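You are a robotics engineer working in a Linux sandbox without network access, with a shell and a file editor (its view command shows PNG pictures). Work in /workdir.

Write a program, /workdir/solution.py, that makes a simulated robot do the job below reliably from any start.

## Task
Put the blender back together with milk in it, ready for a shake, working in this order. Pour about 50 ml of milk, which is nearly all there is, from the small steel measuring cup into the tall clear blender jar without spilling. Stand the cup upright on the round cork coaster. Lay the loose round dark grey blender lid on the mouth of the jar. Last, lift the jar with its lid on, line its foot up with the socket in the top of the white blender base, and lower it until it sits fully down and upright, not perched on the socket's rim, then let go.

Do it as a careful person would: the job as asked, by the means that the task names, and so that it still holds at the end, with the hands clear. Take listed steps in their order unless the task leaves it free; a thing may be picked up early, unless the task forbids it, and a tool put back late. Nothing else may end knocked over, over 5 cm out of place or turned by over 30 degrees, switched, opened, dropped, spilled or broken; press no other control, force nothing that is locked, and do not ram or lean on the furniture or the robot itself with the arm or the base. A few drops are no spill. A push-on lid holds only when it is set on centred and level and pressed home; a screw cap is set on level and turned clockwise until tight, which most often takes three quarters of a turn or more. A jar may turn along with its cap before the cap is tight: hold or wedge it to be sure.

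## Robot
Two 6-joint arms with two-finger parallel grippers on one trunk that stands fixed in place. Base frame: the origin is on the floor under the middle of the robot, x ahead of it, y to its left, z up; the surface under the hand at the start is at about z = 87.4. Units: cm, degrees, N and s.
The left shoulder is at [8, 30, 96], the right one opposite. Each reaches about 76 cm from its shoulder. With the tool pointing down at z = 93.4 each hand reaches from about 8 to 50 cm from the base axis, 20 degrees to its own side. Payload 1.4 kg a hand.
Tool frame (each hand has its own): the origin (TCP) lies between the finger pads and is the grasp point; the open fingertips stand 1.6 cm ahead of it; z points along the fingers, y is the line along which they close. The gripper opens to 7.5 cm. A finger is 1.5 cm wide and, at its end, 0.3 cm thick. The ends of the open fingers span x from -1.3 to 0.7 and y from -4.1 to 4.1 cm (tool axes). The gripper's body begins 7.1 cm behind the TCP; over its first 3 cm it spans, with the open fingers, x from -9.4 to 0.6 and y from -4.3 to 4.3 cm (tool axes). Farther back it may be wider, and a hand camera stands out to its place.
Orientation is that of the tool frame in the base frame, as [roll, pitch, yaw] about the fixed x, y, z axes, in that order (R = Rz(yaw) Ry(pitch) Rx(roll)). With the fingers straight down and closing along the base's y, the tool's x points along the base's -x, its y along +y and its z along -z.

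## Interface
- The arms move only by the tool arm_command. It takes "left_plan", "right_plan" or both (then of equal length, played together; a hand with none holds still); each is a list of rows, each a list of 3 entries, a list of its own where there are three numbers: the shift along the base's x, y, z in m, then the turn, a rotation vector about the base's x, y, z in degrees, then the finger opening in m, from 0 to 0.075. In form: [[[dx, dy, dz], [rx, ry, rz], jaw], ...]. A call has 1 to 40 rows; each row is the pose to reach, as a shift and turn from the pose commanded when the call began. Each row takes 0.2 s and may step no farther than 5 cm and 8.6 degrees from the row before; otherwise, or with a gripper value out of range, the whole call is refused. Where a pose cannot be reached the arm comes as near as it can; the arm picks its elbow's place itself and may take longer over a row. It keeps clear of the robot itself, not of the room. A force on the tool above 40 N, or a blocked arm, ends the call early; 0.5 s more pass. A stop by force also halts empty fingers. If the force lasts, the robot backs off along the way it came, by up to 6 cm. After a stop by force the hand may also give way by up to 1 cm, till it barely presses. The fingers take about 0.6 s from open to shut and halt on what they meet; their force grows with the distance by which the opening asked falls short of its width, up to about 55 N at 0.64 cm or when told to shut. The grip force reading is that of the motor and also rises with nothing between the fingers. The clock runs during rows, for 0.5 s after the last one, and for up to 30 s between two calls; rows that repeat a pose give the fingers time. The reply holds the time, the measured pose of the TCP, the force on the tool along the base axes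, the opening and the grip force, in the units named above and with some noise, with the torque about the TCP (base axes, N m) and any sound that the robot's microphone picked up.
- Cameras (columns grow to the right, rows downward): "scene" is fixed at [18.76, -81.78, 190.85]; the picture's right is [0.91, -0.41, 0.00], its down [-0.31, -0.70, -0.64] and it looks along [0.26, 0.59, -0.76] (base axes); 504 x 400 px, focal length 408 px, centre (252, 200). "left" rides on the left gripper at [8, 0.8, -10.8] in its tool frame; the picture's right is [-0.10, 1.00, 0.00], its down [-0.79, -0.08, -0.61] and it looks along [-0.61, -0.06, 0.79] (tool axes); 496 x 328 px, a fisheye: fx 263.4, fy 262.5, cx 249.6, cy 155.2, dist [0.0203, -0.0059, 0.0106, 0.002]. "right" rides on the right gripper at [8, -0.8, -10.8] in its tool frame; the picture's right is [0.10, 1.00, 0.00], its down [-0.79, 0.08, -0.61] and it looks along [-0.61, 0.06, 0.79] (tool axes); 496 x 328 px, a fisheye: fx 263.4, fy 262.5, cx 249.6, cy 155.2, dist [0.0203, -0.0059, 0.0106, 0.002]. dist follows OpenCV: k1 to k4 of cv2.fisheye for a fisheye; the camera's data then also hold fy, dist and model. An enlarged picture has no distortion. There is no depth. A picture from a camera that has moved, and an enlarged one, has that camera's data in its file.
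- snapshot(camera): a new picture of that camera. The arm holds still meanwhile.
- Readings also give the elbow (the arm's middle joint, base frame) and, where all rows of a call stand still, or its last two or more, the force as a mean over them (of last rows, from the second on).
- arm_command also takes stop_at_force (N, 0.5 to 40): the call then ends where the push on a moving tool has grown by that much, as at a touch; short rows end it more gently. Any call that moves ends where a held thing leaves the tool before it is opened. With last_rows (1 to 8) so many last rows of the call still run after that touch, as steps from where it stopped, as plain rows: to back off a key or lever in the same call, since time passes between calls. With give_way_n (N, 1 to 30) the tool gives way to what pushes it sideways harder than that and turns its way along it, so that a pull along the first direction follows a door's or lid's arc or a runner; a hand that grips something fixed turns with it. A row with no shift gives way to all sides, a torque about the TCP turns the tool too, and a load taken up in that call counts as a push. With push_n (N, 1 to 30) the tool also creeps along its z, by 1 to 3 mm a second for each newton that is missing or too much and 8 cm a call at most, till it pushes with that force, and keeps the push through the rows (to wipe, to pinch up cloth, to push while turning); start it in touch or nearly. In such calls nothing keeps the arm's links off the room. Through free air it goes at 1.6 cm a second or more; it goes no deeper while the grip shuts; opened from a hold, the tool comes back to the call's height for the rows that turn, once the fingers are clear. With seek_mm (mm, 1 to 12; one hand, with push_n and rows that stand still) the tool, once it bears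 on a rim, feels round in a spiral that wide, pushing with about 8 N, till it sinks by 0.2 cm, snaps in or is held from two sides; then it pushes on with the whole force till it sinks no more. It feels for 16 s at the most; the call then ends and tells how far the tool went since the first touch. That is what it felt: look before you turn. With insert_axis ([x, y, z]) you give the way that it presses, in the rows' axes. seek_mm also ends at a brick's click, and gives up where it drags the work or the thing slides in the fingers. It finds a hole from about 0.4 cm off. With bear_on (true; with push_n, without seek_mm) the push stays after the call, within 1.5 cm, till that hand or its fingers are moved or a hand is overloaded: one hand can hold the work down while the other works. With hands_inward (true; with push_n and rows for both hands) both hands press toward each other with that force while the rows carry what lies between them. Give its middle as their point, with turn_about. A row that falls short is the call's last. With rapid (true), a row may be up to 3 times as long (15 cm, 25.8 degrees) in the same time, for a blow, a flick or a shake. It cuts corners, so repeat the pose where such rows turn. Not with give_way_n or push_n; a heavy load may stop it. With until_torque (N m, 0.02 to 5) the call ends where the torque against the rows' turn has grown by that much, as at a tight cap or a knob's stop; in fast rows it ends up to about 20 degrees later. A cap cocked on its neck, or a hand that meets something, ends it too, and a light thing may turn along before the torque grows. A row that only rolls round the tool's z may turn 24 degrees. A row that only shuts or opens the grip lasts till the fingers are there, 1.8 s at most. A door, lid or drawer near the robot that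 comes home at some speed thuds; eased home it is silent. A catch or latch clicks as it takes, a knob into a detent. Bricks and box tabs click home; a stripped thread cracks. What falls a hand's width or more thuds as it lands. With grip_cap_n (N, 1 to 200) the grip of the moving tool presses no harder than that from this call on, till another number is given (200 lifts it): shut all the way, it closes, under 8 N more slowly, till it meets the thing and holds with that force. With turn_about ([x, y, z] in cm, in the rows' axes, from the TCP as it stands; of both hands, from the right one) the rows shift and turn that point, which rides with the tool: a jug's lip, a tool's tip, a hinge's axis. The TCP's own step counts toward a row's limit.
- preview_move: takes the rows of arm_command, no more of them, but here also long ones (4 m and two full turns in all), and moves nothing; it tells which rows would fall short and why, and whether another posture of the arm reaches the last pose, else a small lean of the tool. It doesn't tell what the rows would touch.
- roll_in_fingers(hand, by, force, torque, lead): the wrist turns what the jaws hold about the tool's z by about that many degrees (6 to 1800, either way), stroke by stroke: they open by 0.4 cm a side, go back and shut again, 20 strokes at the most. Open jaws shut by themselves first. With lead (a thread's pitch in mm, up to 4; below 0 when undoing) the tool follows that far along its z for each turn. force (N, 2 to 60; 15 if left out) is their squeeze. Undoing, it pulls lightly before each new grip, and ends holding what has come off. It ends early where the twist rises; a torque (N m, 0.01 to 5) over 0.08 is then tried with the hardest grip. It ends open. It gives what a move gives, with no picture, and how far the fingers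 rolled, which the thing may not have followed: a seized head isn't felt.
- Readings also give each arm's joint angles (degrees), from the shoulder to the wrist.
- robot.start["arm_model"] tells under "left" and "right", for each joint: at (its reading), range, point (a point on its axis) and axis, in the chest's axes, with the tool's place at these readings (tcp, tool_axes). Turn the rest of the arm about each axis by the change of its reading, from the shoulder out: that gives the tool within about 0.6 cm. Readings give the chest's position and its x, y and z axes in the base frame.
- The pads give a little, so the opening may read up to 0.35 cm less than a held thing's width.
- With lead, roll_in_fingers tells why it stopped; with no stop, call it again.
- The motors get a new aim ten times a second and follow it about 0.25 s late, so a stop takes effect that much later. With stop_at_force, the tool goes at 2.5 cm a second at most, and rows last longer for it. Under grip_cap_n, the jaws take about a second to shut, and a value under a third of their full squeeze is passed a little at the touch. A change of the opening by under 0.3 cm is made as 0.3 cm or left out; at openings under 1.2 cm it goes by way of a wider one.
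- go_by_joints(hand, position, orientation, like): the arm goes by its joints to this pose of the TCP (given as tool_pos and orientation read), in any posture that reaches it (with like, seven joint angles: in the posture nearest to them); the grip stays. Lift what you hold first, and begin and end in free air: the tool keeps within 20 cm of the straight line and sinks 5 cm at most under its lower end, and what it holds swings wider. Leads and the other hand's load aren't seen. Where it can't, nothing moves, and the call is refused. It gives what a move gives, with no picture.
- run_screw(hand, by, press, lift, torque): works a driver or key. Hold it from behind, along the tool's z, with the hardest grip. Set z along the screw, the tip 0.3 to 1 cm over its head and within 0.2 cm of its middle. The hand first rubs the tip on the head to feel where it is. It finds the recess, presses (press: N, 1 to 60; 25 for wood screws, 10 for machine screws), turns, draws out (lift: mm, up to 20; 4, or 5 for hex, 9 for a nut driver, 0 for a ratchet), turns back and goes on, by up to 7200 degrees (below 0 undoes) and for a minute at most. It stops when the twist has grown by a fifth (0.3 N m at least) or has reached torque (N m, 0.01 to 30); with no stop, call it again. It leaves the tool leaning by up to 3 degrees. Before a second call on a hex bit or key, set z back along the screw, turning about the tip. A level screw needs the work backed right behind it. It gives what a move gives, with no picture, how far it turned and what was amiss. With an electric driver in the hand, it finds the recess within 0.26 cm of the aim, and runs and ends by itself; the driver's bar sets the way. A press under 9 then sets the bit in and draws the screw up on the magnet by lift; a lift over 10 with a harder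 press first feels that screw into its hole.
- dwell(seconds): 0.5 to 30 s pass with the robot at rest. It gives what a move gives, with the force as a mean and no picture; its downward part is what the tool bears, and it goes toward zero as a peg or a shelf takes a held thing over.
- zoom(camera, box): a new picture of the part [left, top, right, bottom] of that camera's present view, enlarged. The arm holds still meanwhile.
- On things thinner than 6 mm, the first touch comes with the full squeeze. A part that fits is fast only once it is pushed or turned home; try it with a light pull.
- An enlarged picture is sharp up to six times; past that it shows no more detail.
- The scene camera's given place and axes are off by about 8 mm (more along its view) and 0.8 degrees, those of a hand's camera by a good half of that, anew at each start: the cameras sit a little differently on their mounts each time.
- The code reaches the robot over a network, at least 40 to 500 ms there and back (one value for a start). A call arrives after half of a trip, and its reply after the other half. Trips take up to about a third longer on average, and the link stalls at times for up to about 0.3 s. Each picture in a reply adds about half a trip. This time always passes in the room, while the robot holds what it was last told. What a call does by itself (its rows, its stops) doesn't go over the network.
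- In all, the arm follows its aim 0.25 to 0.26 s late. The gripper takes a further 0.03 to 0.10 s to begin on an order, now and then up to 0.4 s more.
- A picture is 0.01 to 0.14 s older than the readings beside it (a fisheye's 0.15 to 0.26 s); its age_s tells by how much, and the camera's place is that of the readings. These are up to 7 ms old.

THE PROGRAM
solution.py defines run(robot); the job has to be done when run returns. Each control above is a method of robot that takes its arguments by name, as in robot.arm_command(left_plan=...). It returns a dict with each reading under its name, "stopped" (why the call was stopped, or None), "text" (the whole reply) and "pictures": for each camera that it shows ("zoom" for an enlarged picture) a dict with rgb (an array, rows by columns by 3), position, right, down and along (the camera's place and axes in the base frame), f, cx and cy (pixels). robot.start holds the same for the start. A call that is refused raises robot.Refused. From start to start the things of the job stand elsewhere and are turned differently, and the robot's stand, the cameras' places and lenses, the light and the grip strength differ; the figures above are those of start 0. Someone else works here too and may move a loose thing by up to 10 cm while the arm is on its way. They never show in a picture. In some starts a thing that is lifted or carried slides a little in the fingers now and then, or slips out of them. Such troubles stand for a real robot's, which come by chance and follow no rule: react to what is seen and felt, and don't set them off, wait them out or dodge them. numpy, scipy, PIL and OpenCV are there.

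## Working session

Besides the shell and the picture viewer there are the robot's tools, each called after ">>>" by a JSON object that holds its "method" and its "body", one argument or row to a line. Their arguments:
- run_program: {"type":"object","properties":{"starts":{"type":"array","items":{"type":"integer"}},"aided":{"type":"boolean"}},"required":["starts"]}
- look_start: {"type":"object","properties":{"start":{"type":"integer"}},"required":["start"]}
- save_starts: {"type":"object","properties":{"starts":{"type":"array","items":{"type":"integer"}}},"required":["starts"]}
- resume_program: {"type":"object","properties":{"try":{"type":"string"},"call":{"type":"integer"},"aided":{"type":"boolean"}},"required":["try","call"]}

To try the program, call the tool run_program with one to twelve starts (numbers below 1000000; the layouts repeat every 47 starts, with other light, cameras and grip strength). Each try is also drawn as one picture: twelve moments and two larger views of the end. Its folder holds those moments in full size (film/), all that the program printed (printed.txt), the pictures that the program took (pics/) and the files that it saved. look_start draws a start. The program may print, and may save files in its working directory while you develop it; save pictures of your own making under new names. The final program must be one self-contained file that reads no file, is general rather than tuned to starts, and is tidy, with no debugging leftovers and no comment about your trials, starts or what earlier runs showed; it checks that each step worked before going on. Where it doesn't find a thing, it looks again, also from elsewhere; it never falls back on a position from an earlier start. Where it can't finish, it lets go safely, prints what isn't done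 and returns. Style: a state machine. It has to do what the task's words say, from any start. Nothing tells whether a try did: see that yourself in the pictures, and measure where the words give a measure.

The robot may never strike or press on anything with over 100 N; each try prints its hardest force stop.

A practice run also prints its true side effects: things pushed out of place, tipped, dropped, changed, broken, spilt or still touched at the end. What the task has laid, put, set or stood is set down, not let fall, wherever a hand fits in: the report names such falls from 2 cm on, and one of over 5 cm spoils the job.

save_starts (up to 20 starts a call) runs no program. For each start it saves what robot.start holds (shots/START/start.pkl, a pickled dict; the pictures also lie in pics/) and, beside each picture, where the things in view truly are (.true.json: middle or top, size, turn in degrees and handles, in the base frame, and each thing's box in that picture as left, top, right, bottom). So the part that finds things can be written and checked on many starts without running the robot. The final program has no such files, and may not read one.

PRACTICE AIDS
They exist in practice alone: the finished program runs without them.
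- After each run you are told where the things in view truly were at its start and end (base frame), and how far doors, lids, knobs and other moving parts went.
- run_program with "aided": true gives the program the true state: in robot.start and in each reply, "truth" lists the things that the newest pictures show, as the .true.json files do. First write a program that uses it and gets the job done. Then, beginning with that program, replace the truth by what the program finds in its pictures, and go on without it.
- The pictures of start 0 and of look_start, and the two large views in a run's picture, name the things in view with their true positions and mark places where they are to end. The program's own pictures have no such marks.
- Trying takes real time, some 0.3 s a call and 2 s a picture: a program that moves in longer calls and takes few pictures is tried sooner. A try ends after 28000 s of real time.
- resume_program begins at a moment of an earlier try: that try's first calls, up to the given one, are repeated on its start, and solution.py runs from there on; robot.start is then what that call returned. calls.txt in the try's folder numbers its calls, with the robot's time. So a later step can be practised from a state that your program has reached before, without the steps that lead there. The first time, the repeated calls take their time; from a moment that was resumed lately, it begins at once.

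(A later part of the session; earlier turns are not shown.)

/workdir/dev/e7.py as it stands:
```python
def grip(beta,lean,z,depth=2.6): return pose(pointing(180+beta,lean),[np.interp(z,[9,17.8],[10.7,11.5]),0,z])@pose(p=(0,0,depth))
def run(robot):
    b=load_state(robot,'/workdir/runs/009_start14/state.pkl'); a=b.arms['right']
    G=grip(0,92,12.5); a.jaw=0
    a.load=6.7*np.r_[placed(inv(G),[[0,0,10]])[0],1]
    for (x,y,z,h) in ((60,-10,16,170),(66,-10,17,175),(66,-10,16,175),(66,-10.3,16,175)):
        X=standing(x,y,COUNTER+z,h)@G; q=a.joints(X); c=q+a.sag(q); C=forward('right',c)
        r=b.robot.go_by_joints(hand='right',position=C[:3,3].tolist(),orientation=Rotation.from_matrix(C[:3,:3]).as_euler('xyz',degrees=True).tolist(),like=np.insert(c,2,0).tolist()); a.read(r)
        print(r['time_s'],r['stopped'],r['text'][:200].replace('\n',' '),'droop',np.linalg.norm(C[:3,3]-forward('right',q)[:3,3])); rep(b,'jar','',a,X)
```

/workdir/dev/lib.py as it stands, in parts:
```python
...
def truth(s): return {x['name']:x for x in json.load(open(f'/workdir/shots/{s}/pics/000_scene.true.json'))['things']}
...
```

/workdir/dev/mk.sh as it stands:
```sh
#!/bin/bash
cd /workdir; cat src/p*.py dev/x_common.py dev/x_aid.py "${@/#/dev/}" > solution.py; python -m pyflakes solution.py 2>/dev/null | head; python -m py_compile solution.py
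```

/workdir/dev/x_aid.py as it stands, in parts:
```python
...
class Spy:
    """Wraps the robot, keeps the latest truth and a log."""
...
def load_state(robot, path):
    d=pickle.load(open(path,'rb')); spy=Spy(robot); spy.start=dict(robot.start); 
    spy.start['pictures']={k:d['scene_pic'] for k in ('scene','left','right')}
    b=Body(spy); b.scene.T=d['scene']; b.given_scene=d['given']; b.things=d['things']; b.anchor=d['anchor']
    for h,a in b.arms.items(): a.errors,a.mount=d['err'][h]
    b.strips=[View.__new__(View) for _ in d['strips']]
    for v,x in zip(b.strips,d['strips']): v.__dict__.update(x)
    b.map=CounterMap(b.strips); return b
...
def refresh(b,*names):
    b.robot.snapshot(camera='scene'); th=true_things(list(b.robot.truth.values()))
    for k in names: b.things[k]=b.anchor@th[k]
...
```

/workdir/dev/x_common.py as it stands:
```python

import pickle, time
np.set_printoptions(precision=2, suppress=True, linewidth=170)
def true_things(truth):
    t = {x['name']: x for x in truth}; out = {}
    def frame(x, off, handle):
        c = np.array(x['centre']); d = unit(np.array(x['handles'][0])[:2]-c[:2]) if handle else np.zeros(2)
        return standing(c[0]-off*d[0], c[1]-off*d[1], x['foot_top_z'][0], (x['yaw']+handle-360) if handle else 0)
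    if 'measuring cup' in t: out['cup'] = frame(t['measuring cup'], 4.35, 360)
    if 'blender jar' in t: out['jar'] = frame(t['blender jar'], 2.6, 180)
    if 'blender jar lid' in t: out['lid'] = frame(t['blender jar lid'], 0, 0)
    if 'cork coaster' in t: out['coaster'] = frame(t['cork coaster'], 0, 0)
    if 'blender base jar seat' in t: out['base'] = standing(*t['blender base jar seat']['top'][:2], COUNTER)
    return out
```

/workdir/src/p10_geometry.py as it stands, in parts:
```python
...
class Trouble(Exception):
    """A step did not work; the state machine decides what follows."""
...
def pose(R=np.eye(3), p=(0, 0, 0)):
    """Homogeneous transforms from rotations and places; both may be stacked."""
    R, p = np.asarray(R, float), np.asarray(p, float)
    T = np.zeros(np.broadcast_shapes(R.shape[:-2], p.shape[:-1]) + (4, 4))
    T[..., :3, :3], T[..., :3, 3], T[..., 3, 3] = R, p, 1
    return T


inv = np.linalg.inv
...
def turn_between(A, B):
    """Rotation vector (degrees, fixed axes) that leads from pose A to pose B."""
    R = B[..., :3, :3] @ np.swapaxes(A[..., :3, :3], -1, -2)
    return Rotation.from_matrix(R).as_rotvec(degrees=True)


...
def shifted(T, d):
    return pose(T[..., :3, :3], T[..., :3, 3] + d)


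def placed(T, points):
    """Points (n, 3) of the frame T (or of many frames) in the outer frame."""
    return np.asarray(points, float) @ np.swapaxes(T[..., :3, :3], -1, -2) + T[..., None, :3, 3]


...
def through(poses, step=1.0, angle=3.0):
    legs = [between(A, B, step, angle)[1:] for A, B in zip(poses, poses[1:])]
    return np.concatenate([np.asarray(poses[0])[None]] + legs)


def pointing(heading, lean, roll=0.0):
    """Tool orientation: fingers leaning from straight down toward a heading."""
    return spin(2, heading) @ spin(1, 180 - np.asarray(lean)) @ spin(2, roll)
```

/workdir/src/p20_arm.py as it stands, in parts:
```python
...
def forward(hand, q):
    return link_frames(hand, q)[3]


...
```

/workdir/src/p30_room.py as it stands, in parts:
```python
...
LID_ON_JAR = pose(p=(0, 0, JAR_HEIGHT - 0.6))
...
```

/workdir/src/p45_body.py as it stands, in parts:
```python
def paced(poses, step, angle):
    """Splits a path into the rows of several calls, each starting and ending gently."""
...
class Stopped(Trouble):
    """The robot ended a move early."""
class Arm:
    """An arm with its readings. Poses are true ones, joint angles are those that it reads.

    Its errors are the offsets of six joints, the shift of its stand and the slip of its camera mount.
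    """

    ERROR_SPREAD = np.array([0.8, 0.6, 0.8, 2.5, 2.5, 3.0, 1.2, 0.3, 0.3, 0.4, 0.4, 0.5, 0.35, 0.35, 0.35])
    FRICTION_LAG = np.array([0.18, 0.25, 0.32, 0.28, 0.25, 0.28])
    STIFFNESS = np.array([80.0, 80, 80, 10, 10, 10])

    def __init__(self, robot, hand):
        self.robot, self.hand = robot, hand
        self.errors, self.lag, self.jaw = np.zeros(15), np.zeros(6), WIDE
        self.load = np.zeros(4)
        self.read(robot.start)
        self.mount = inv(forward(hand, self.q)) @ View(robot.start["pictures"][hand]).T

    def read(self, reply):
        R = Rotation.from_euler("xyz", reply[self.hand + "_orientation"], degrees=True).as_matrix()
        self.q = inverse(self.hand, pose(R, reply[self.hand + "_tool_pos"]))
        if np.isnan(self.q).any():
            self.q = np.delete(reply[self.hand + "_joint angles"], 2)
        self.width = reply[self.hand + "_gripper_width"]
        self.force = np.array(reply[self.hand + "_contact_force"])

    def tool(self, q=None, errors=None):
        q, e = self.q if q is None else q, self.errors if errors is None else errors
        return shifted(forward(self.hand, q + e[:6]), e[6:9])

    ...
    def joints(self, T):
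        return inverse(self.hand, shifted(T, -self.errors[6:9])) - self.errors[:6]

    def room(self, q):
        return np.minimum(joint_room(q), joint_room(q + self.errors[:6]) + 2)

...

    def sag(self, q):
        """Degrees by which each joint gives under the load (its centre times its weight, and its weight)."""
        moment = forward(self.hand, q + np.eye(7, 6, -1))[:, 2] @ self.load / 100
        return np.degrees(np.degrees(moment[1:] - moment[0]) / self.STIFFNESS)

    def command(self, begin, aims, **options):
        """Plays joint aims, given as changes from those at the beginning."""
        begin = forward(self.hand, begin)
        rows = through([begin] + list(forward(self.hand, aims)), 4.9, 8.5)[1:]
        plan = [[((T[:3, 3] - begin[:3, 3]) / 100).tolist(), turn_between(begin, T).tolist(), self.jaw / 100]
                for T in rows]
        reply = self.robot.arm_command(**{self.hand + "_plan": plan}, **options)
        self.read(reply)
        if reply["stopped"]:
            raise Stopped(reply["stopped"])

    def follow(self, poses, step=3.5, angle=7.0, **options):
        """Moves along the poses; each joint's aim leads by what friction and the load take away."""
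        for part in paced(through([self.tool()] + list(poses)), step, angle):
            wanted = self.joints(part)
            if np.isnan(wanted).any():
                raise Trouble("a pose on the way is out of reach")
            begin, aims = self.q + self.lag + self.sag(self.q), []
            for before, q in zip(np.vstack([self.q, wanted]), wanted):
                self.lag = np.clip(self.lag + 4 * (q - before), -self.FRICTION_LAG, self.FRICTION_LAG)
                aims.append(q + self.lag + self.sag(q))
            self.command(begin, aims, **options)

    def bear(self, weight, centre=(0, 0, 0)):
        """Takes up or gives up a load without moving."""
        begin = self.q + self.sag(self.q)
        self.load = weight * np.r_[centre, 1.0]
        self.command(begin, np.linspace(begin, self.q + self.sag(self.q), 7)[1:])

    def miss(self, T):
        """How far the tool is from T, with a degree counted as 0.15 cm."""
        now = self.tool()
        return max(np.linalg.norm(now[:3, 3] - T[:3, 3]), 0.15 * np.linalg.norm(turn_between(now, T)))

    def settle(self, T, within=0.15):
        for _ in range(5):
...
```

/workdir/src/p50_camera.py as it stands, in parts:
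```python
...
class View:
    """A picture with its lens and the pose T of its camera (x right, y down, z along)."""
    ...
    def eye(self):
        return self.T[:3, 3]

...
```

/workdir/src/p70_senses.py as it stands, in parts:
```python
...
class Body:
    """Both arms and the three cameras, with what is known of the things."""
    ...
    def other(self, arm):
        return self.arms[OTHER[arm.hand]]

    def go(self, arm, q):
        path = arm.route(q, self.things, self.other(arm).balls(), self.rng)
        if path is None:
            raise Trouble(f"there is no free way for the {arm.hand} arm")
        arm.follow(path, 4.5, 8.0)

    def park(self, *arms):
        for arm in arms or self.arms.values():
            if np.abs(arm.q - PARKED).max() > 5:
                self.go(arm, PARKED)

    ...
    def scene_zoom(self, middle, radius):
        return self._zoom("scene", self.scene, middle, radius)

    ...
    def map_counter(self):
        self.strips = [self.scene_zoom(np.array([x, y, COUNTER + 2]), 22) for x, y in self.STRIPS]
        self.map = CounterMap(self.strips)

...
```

>>> {"method": "resume_program", "body": {
  "try": "025_start14",
  "call": 121,
  "aided": true
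}}

```text
start 14: the program ran to its end; ended at 233 s after 8 calls; force stops 0; side effects: blender jar is still touched; picture: runs/026_start14/film.png
truly, at the start (base frame, cm): measuring cup middle [43.6, -30.4, 94.0], turned -170.0 degrees; blender jar middle [46.6, -16.4, 102.4], turned 6.0 degrees; cork coaster middle [41.8, 16.7, 91.6], turned -102.0 degrees; blender jar lid middle [50.0, -50.0, 93.5], turned -180.0 degrees; blender base jar seat top [76.5, -26.5, 104.9], turned -80.0 degrees; knotted salt sachet middle [47.5, 38.5, 95.5], turned 180.0 degrees; crumpled freezer bag middle [57.0, 54.0, 93.1], turned 180.0 degrees; small cutting board middle [56.0, 58.5, 91.6], turned -180.0 degrees; coffee carafe middle [46.1, -86.3, 104.2], turned 138.0 degrees; coffee maker brew button middle [41.0, -80.0, 118.6], slid to -0.0 (shut 0.0, open 0.3); corner cupboard door middle [25.3, -69.9, 48.7], turned to 0.0 degrees (shut 0.0, open 100.0); pot cupboard right door middle [39.9, 27.1, 48.7], turned to 0.0 degrees (shut 0.0, open 100.0)
truly, at the end (base frame, cm): measuring cup middle [43.8, -30.4, 94.0], turned -170.0 degrees; blender jar middle [63.7, -9.7, 118.8], turned -4.0 degrees; cork coaster middle [41.8, 16.7, 91.6], turned -102.0 degrees; blender jar lid middle [66.3, -9.8, 131.2], turned -157.0 degrees; blender base jar seat top [76.5, -26.5, 104.9], turned -80.0 degrees; broccoli floret middle [71.1, -2.9, 102.2], turned 12.0 degrees; broccoli floret middle [74.1, -5.6, 103.7], turned 105.0 degrees; broccoli floret middle [71.2, 1.6, 103.2], turned -129.0 degrees; broccoli floret middle [68.2, 8.7, 105.2], turned -104.0 degrees; broccoli floret middle [68.3, 5.1, 101.3], turned -31.0 degrees; broccoli floret middle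 [75.2, 1.5, 103.5], turned -165.0 degrees; broccoli floret middle [72.5, 6.4, 103.8], turned 90.0 degrees; broccoli floret middle [77.4, -5.4, 100.5], turned -75.0 degrees; broccoli floret middle [78.5, 0.1, 100.3], turned -93.0 degrees; broccoli floret middle [70.2, 10.8, 100.8], turned -107.0 degrees; blender base dial middle [66.7, -28.2, 98.4], turned to 0.0 degrees (shut 0.0, open 140.0)
truly, parts that move: coffee maker brew button slides from 0 (shut) to 3 (open) mm: -0 at the start, -0 to -0 on the way, -0 at the end; corner cupboard door turns from 0 (shut) to 100 (open) degrees: 0 at the start, 0 to 0 on the way, 0 at the end; pot cupboard right door turns from 0 (shut) to 100 (open) degrees: 0 at the start, 0 to 0 on the way, 0 at the end; blender base dial turns from 0 (shut) to 140 (open) degrees: 0 at the start, 0 to 0 on the way, 0 at the end; breakfast top drawer slides from 0 (shut) to 400 (open) mm: 0 at the start, 0 to 0 on the way, 0 at the end; kettle switch turns from 0 (shut) to 14 (open) degrees: 0 at the start, 0 to 0 on the way, 0 at the end
227.5 None time_s: 227.5 left_tool_pos: [14.14, 43.8, 99.71] left_orientation: [-179.9, 21.4, -119.9] left_contact_force: [-0.8, -0.9, 0.5] left_ft_torque: [0.02, 0.02, -0.03] left_gripper_width: 7.49 left_grip_ droop 7.07829546226478
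 tilt 0 [57.7, -9.8, 118.5] -10.0 d [-0.18 -0.29  0.59] [ 0.88 -1.   -0.45] F [ -4.8  -2.7 -11.9] w 1.44
229.1 None time_s: 229.1 left_tool_pos: [14.16, 43.79, 99.71] left_orientation: [-179.9, 21.4, -119.9] left_contact_force: [-0.5, 0.0, 0.1] left_ft_torque: [0.02, -0.01, -0.02] left_gripper_width: 7.49 left_grip droop 8.815668532674188
 tilt 1 [63.6, -9.9, 120.0] -5.0 d [-0.26 -0.23  1.  ] [ 0.86 -1.48 -0.26] F [ 1.7  0.8 -4.8] w 1.44
230.7 None time_s: 230.7 left_tool_pos: [14.14, 43.8, 99.71] left_orientation: [-179.9, 21.4, -119.8] left_contact_force: [0.4, -0.3, -0.3] left_ft_torque: [0.01, 0.0, -0.02] left_gripper_width: 7.49 left_grip_f droop 8.811038686768224
 tilt 0 [63.7, -9.8, 119.1] -5.0 d [-0.15 -0.18  1.19] [ 0.8  -1.4  -0.26] F [ 1.2  0.3 -4.1] w 1.44
232.1 None time_s: 232.1 left_tool_pos: [14.14, 43.8, 99.71] left_orientation: [-179.9, 21.4, -119.8] left_contact_force: [-0.4, 0.0, 0.2] left_ft_torque: [0.01, 0.03, -0.01] left_gripper_width: 7.49 left_grip_f droop 8.833161257874591
 tilt 0 [63.7, -9.7, 118.8] -4.0 d [-0.11  0.06  0.91] [ 0.58 -1.07 -0.06] F [ 4.8  4.  -1.6] w 1.44
```

```bash
cd /workdir; sed -i 's/((60,-10,16,170),(66,-10,17,175),(66,-10,16,175),(66,-10.3,16,175))/((60,-10,16,180),(66,-12,17,195),(70,-22,19,187),(70,-22,18,187),(70,-22.3,18,187),(70,-22.3,17.7,187))/; s/,r\[.text.\]\[:200\].replace(.\\n.,. .)//' dev/e7.py; sed -i "s/'droop',np.linalg.norm(C\[:3,3\]-forward('right',q)\[:3,3\]))/'droop %.1f'%np.linalg.norm(C[:3,3]-forward('right',q)[:3,3]),'real %.1f'%np.linalg.norm(C[:3,3]-forward('right',a.q)[:3,3]),'sag',(c-q)[1:],'lag',(c-a.q)[1:])/" dev/e7.py; cat dev/e7.py | tail -4; dev/mk.sh e7.py
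```

```text
    for (x,y,z,h) in ((60,-10,16,180),(66,-12,17,195),(70,-22,19,187),(70,-22,18,187),(70,-22.3,18,187),(70,-22.3,17.7,187)):
        X=standing(x,y,COUNTER+z,h)@G; q=a.joints(X); c=q+a.sag(q); C=forward('right',c)
        r=b.robot.go_by_joints(hand='right',position=C[:3,3].tolist(),orientation=Rotation.from_matrix(C[:3,:3]).as_euler('xyz',degrees=True).tolist(),like=np.insert(c,2,0).tolist()); a.read(r)
        print(r['time_s'],r['stopped'],'droop %.1f'%np.linalg.norm(C[:3,3]-forward('right',q)[:3,3]),'real %.1f'%np.linalg.norm(C[:3,3]-forward('right',a.q)[:3,3]),'sag',(c-q)[1:],'lag',(c-a.q)[1:]); rep(b,'jar','',a,X)
```

>>> {"method": "resume_program", "body": {
  "try": "025_start14",
  "call": 121,
  "aided": true
}}

```text
start 14: the program ran to its end; ended at 236 s after 12 calls; force stops 0; side effects: blender jar is still touched; picture: runs/027_start14/film.png
truly, at the start (base frame, cm): measuring cup middle [43.6, -30.4, 94.0], turned -170.0 degrees; blender jar middle [46.6, -16.4, 102.4], turned 6.0 degrees; cork coaster middle [41.8, 16.7, 91.6], turned -102.0 degrees; blender jar lid middle [50.0, -50.0, 93.5], turned -180.0 degrees; blender base jar seat top [76.5, -26.5, 104.9], turned -80.0 degrees; knotted salt sachet middle [47.5, 38.5, 95.5], turned 180.0 degrees; crumpled freezer bag middle [57.0, 54.0, 93.1], turned 180.0 degrees; small cutting board middle [56.0, 58.5, 91.6], turned -180.0 degrees; coffee carafe middle [46.1, -86.3, 104.2], turned 138.0 degrees; coffee maker brew button middle [41.0, -80.0, 118.6], slid to -0.0 (shut 0.0, open 0.3); corner cupboard door middle [25.3, -69.9, 48.7], turned to 0.0 degrees (shut 0.0, open 100.0); pot cupboard right door middle [39.9, 27.1, 48.7], turned to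 0.0 degrees (shut 0.0, open 100.0)
truly, at the end (base frame, cm): measuring cup middle [43.8, -30.4, 94.0], turned -170.0 degrees; blender jar middle [67.7, -22.6, 120.2], turned 7.0 degrees; cork coaster middle [41.8, 16.7, 91.6], turned -102.0 degrees; blender jar lid middle [70.4, -22.2, 132.6], turned -145.0 degrees; blender base jar seat top [76.5, -26.5, 104.9], turned -80.0 degrees; blender base dial middle [66.7, -28.2, 98.4], turned to 0.0 degrees (shut 0.0, open 140.0); broccoli floret middle [74.1, -5.6, 103.7], turned 105.0 degrees; blender base middle [76.5, -26.5, 99.6], turned -80.0 degrees; broccoli floret middle [71.1, -2.9, 102.2], turned 12.0 degrees; kettle lid middle [78.8, -46.8, 112.9], turned to -0.0 degrees (shut 0.0, open 82.0); broccoli floret middle [77.4, -5.4, 100.5], turned -75.0 degrees; broccoli floret middle [71.2, 1.6, 103.2], turned -129.0 degrees; kettle switch middle [69.4, -41.0, 95.2], turned to 0.0 degrees (shut 0.0, open 14.0); knotted salt sachet middle [47.5, 38.5, 95.5], turned 180.0 degrees; broccoli floret middle [75.2, 1.5, 103.5], turned -165.0 degrees; broccoli floret middle [81.7, -4.8, 101.1], turned -158.0 degrees
truly, parts that move: coffee maker brew button slides from 0 (shut) to 3 (open) mm: -0 at the start, -0 to -0 on the way, -0 at the end; corner cupboard door turns from 0 (shut) to 100 (open) degrees: 0 at the start, 0 to 0 on the way, 0 at the end; pot cupboard right door turns from 0 (shut) to 100 (open) degrees: 0 at the start, 0 to 0 on the way, 0 at the end; blender base dial turns from 0 (shut) to 140 (open) degrees: 0 at the start, 0 to 0 on the way, 0 at the end; kettle lid turns from 0 (shut) to 82 (open) degrees: -0 at the start, -0 to -0 on the way, -0 at the end; kettle switch turns from 0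 (shut) to 14 (open) degrees: 0 at the start, 0 to 0 on the way, 0 at the end
227.6 None droop 8.5 real 8.0 sag [ -2.61  -2.58 -10.98  -0.36   0.14] lag [-3.48 -2.01 -8.8  -0.56  0.62]
 tilt 1 [58.3, -9.8, 118.5] 0.0 d [0.44 0.16 0.55] [ 0.6  -1.54 -0.27] F [ 4.7  4.1 -3.3] w 1.44
229.2 None droop 10.5 real 9.4 sag [ -2.92  -2.77 -12.55  -0.02   0.1 ] lag [ -2.18  -3.21 -10.77  -0.75   0.36]
 tilt 1 [63.8, -13.2, 120.0] 15.0 d [-0.15 -0.35  1.04] [ 0.41 -2.03 -0.81] F [ -5.7  -2.3 -10.2] w 1.44
230.8 None droop 10.7 real 10.1 sag [ -3.01  -2.76 -12.54   0.01   0.1 ] lag [ -2.24  -3.73 -10.86  -0.01   0.24]
 tilt 0 [67.6, -22.7, 121.5] 7.0 d [-0.18 -0.6   0.6 ] [ 0.03 -1.49 -0.6 ] F [ -7.5  -1.7 -13.3] w 1.44
232.3 None droop 10.7 real 9.6 sag [ -3.01  -2.77 -12.54   0.01   0.1 ] lag [ -2.59  -2.02 -12.33  -0.32   0.29]
 tilt 0 [67.7, -22.6, 121.0] 7.0 d [-0.17 -0.19  1.12] [-0.01 -1.39 -0.4 ] F [ 1.8  0.2 -2.6] w 1.44
233.7 None droop 10.7 real 9.8 sag [ -3.01  -2.77 -12.54   0.02   0.1 ] lag [ -2.69  -2.13 -12.42  -0.38   0.29]
 tilt 0 [67.7, -22.6, 120.7] 7.0 d [-0.14 -0.04  0.9 ] [-0.05 -1.09 -0.3 ] F [ 1.8  0.6 -4.4] w 1.44
235.2 None droop 10.7 real 9.9 sag [ -3.01  -2.77 -12.54   0.02   0.1 ] lag [ -2.74  -2.04 -12.67  -0.5    0.28]
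 tilt 1 [67.7, -22.6, 120.2] 7.0 d [-0.13 -0.05  0.82] [-0.06 -0.87 -0.39] F [ 8.2  0.5 -0.1] w 1.44
```

```bash
cd /workdir; python - <<'E'
s=open('src/p45_body.py').read()
i=s.index('    def sag(self, q):')
s=s[:i]+'''    def sag(self, q):
        """Degrees by which each joint gives under the load (its centre times its weight, and its weight)."""
        moment = forward(self.hand, q + np.eye(7, 6, -1))[:, 2] @ self.load / 100
        return np.degrees(np.degrees(moment[1:] - moment[0]) / self.STIFFNESS)

    def _take(self, reply, aim):
        self.read(reply)
        self.aim = self.q if reply["stopped"] else aim
        if reply["stopped"]:
            raise Stopped(reply["stopped"])

    def by_joints(self, aim):
        T = forward(self.hand, aim)
        angles = Rotation.from_matrix(T[:3, :3]).as_euler("xyz", degrees=True)
        self._take(self.robot.go_by_joints(hand=self.hand, position=T[:3, 3].tolist(), orientation=angles.tolist(),
                                           like=np.insert(aim, 2, 0).tolist()), aim)

    def by_rows(self, aims, **options):
        begin = forward(self.hand, self.aim)
        rows = through([begin] + list(forward(self.hand, aims)), 4.9, 8.5)[1:]
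        plan = [[((T[:3, 3] - begin[:3, 3]) / 100).tolist(), turn_between(begin, T).tolist(), self.jaw / 100]
                for T in rows]
        self._take(self.robot.arm_command(**{self.hand + "_plan": plan}, **options), aims[-1])

    def _play(self, aims, expected):
        """Rows count a tool that ends far behind its aim as blocked, so heavy loads go by the joints."""
        places = forward(self.hand, np.array([self.aim] + aims))[:, :3, 3]
        if np.linalg.norm(places[-1] - forward(self.hand, expected)[:3, 3]) < self.MOST_TRAIL:
            return self.by_rows(aims)
        way = np.cumsum(np.linalg.norm(np.diff(places, axis=0), axis=1))
        for share in np.linspace(0, 1, int(way[-1] / 5) + 2)[1:-1]:
            self.by_joints(aims[np.abs(way - share * way[-1]).argmin()])
        self.by_joints(aims[-1])

    def follow(self, poses, step=3.5, angle=7.0, touching=False):
        """Moves along the poses; each joint's aim leads by what friction and the load take away.

        In touch with something, it goes on from where it was meant to be, so that pressure does not build up.
        """
        for part in paced(through([self.tool(self.meant if touching else self.q)] + list(poses)), step, angle):
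            wanted, begin = self.joints(part), self.meant if touching else self.q
            if np.isnan(wanted).any():
                raise Trouble("a pose on the way is out of reach")
            rest, aims = self.aim - begin - self.lag - self.sag(begin), []
            for before, q in zip(np.vstack([begin, wanted]), wanted):
                self.lag = np.clip(self.lag + 4 * (q - before), -self.FRICTION_LAG, self.FRICTION_LAG)
                aims.append(q + self.lag + self.sag(q) + rest)
            self.meant = wanted[-1]
            self._play(aims, self.meant)

    def bear(self, weight, centre=(0, 0, 0)):
        """Takes up or gives up a load without moving."""
        bare = self.aim - self.sag(self.q)
        self.load = weight * np.r_[centre, 1.0]
        self._play(list(np.linspace(self.aim, bare + self.sag(self.q), 7)[1:]), self.q)

    def miss(self, T):
        """How far the tool is from T, with a degree counted as 0.15 cm."""
        now = self.tool()
        return max(np.linalg.norm(now[:3, 3] - T[:3, 3]), 0.15 * np.linalg.norm(turn_between(now, T)))

    def settle(self, T, within=0.15):
        for _ in range(5):
            if self.miss(T) < within:
                return
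            self.follow([T], 1.0, 2.5)

    def set_jaw(self, jaw, **options):
        self.jaw = jaw
        self.by_rows([self.aim] * 3, **options)


'''
s=s.replace('''    STIFFNESS = np.array([80.0, 80, 80, 10, 10, 10])
''','''    STIFFNESS = np.array([80.0, 80, 80, 10, 10, 10])
    MOST_TRAIL = 6.0
''').replace('''        self.read(robot.start)
''','''        self.read(robot.start)
        self.aim = self.meant = self.q
''')
open('src/p45_body.py','w').write(s)
E
cat > dev/e7.py <<'E'
def grip(beta,lean,z,depth=2.6): return pose(pointing(180+beta,lean),[np.interp(z,[9,17.8],[10.7,11.5]),0,z])@pose(p=(0,0,depth))
def run(robot):
    b=load_state(robot,'/workdir/runs/009_start14/state.pkl'); r=b.arms['right']; l=b.arms['left']
    r.jaw=6.5; b.things['lid']=b.things['jar']@LID_ON_JAR; r.by_joints(r.q); l.by_joints(l.q)
    for a,beta,lean,z,depth in ((r,0,92,12.5,2.6),(r,0,85,12.5,2.6),(r,0,85,14,2.9),(r,0,80,11.5,2.7),(r,0,85,12.5,2.1),(l,-90,90,13,2.6),(l,-90,90,13,4.0),(l,-90,85,13,5.0),(l,-70,90,13,3.5),(l,-45,88,13,3.0)):
        refresh(b,'jar'); J=b.things['jar']; b.things['lid']=J@LID_ON_JAR; b.park(b.other(a))
        G=grip(beta,lean,z,depth); T=J@G; P=T@pose(p=(0,0,-depth-4)); jaw=3.6
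        if not a.room(a.joints(T))>0 or not a.room(a.joints(P))>0: print('no'); continue
        a.set_jaw(jaw); b.go(a,a.joints(P)); a.settle(P); a.follow([T],1.5); a.settle(T); a.set_jaw(0,grip_cap_n=200); w=a.width; out=[]
        for cap in (200,42,32):
            a.set_jaw(0,grip_cap_n=cap); f=b.robot.last[a.hand+'_grip_force']
            a.bear(6.4,placed(inv(G),[[0,0,10]])[0]); U=shifted(T,[0,0,2.5]); a.follow([U],1.0,touching=True); b.robot.dwell(seconds=1.5)
            b.robot.snapshot(camera='scene'); t=b.robot.truth['blender jar']['tilt']; out.append((f,t,a.width)); d=turn_between(U,a.tool())
            a.follow([T],1.0,touching=True); a.bear(0)
            if t>6: break
        print(beta,lean,z,depth,w,out,d)
        a.set_jaw(jaw,grip_cap_n=200); a.follow([P],1.5)
E
dev/mk.sh e7.py
```

```text
(no output)
```

>>> {"method": "resume_program", "body": {
  "try": "020_start14",
  "call": 115,
  "aided": true
}}

```text
start 14: the program ran to its end; ended at 637 s after 299 calls; force stops 0; side effects: none; picture: runs/028_start14/film.png
truly, at the start (base frame, cm): measuring cup middle [43.6, -30.4, 94.0], turned -170.0 degrees; blender jar middle [46.6, -16.4, 102.4], turned 6.0 degrees; cork coaster middle [41.8, 16.7, 91.6], turned -102.0 degrees; blender jar lid middle [50.0, -50.0, 93.5], turned -180.0 degrees; blender base jar seat top [76.5, -26.5, 104.9], turned -80.0 degrees; knotted salt sachet middle [47.5, 38.5, 95.5], turned 180.0 degrees; crumpled freezer bag middle [57.0, 54.0, 93.1], turned 180.0 degrees; small cutting board middle [56.0, 58.5, 91.6], turned -180.0 degrees; coffee carafe middle [46.1, -86.3, 104.2], turned 138.0 degrees; coffee maker brew button middle [41.0, -80.0, 118.6], slid to -0.0 (shut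 0.0, open 0.3); corner cupboard door middle [25.3, -69.9, 48.7], turned to 0.0 degrees (shut 0.0, open 100.0); pot cupboard right door middle [39.9, 27.1, 48.7], turned to 0.0 degrees (shut 0.0, open 100.0)
truly, at the end (base frame, cm): measuring cup middle [43.8, -30.4, 94.0], turned -170.0 degrees; blender jar middle [39.2, -20.3, 102.4], turned 4.0 degrees; cork coaster middle [41.8, 16.7, 91.6], turned -102.0 degrees; blender jar lid middle [41.9, -20.2, 114.9], turned -148.0 degrees; blender base jar seat top [76.5, -26.5, 104.9], turned -80.0 degrees; blender base dial middle [66.7, -28.2, 98.4], turned to 0.0 degrees (shut 0.0, open 140.0); aluminium dutch pot middle [-7.3, -76.5, 97.7], turned -155.0 degrees; aluminium dutch pot lid middle [-7.3, -76.5, 104.8], turned -155.0 degrees; breakfast top drawer middle [57.8, -11.7, 70.4], slid to 0.0 (shut 0.0, open 40.0); broccoli floret middle [71.1, -2.9, 102.2], turned 12.0 degrees
truly, parts that move: coffee maker brew button slides from 0 (shut) to 3 (open) mm: -0 at the start, -0 to -0 on the way, -0 at the end; corner cupboard door turns from 0 (shut) to 100 (open) degrees: 0 at the start, 0 to 0 on the way, 0 at the end; pot cupboard right door turns from 0 (shut) to 100 (open) degrees: 0 at the start, 0 to 0 on the way, 0 at the end; blender base dial turns from 0 (shut) to 140 (open) degrees: 0 at the start, 0 to 0 on the way, 0 at the end; breakfast top drawer slides from 0 (shut) to 400 (open) mm: 0 at the start, 0 to 0 on the way, 0 at the end; kettle switch turns from 0 (shut) to 14 (open) degrees: 0 at the start, 0 to 0 on the way, 0 at the end
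0 92 12.5 2.6 1.47 [(56.7, 1, 1.44), (34.8, 3, 1.47), (34.6, 4, 1.47)] [-0.23  0.15 -0.43]
0 85 12.5 2.6 1.47 [(57.3, 6, 1.47), (35.3, 11, 1.47)] [ 0.64 -1.22  0.19]
0 85 14 2.9 1.4 [(57.1, 6, 1.44), (35.0, 7, 1.44)] [ 0.12 -0.04  0.23]
0 80 11.5 2.7 1.44 [(56.8, 8, 1.44)] [ 0.23 -0.15 -0.32]
0 85 12.5 2.1 1.5 [(56.8, 13, 1.5)] [-0.26  1.28  0.56]
-90 90 13 2.6 1.47 [(57.3, 4, 1.47), (34.5, 4, 1.47), (34.8, 4, 1.47)] [ 0.68 -1.63 -0.3 ]
-90 90 13 4.0 1.36 [(57.0, 5, 1.36), (34.8, 6, 1.4), (35.0, 5, 1.4)] [ 0.39 -0.51 -0.27]
-90 85 13 5.0 1.5 [(56.6, 5, 1.5), (34.6, 5, 1.5), (35.3, 5, 1.5)] [ 0.71 -1.1   0.12]
-70 90 13 3.5 1.36 [(57.2, 3, 1.36), (34.9, 4, 1.36), (35.0, 4, 1.36)] [ 1.18 -0.94 -0.29]
-45 88 13 3.0 1.44 [(56.7, 2, 1.44), (34.9, 3, 1.44), (34.6, 3, 1.44)] [ 1.42  0.1  -0.78]
```

```bash
cd /workdir; cat > dev/e1.py <<'E'
def run(robot):
    b=Body(Spy(robot)); th=true_things(robot.start['truth']); b.things=dict(th); b.park(); b.map_counter()
    th.update(true_things(list(b.robot.truth.values()))); views={'wide':View(b.robot.snapshot(camera='scene')['pictures']['scene'])}
    th.update(true_things(list(b.robot.truth.values())))
    for k,m,r in (('cup',(4,0,3),12),('jar',(2,0,11),16),('lid',(0,0,2),11),('coaster',(0,0,0),9),('base',(0,0,15),10)):
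        if k in th: views[k]=b.scene_zoom(placed(th[k],[m])[0],r)
    pickle.dump(dict(th=th,strips=[v.__dict__ for v in b.strips],views={k:v.__dict__ for k,v in views.items()}),open('data.pkl','wb'))
E
dev/mk.sh e1.py
```

```text
(no output)
```

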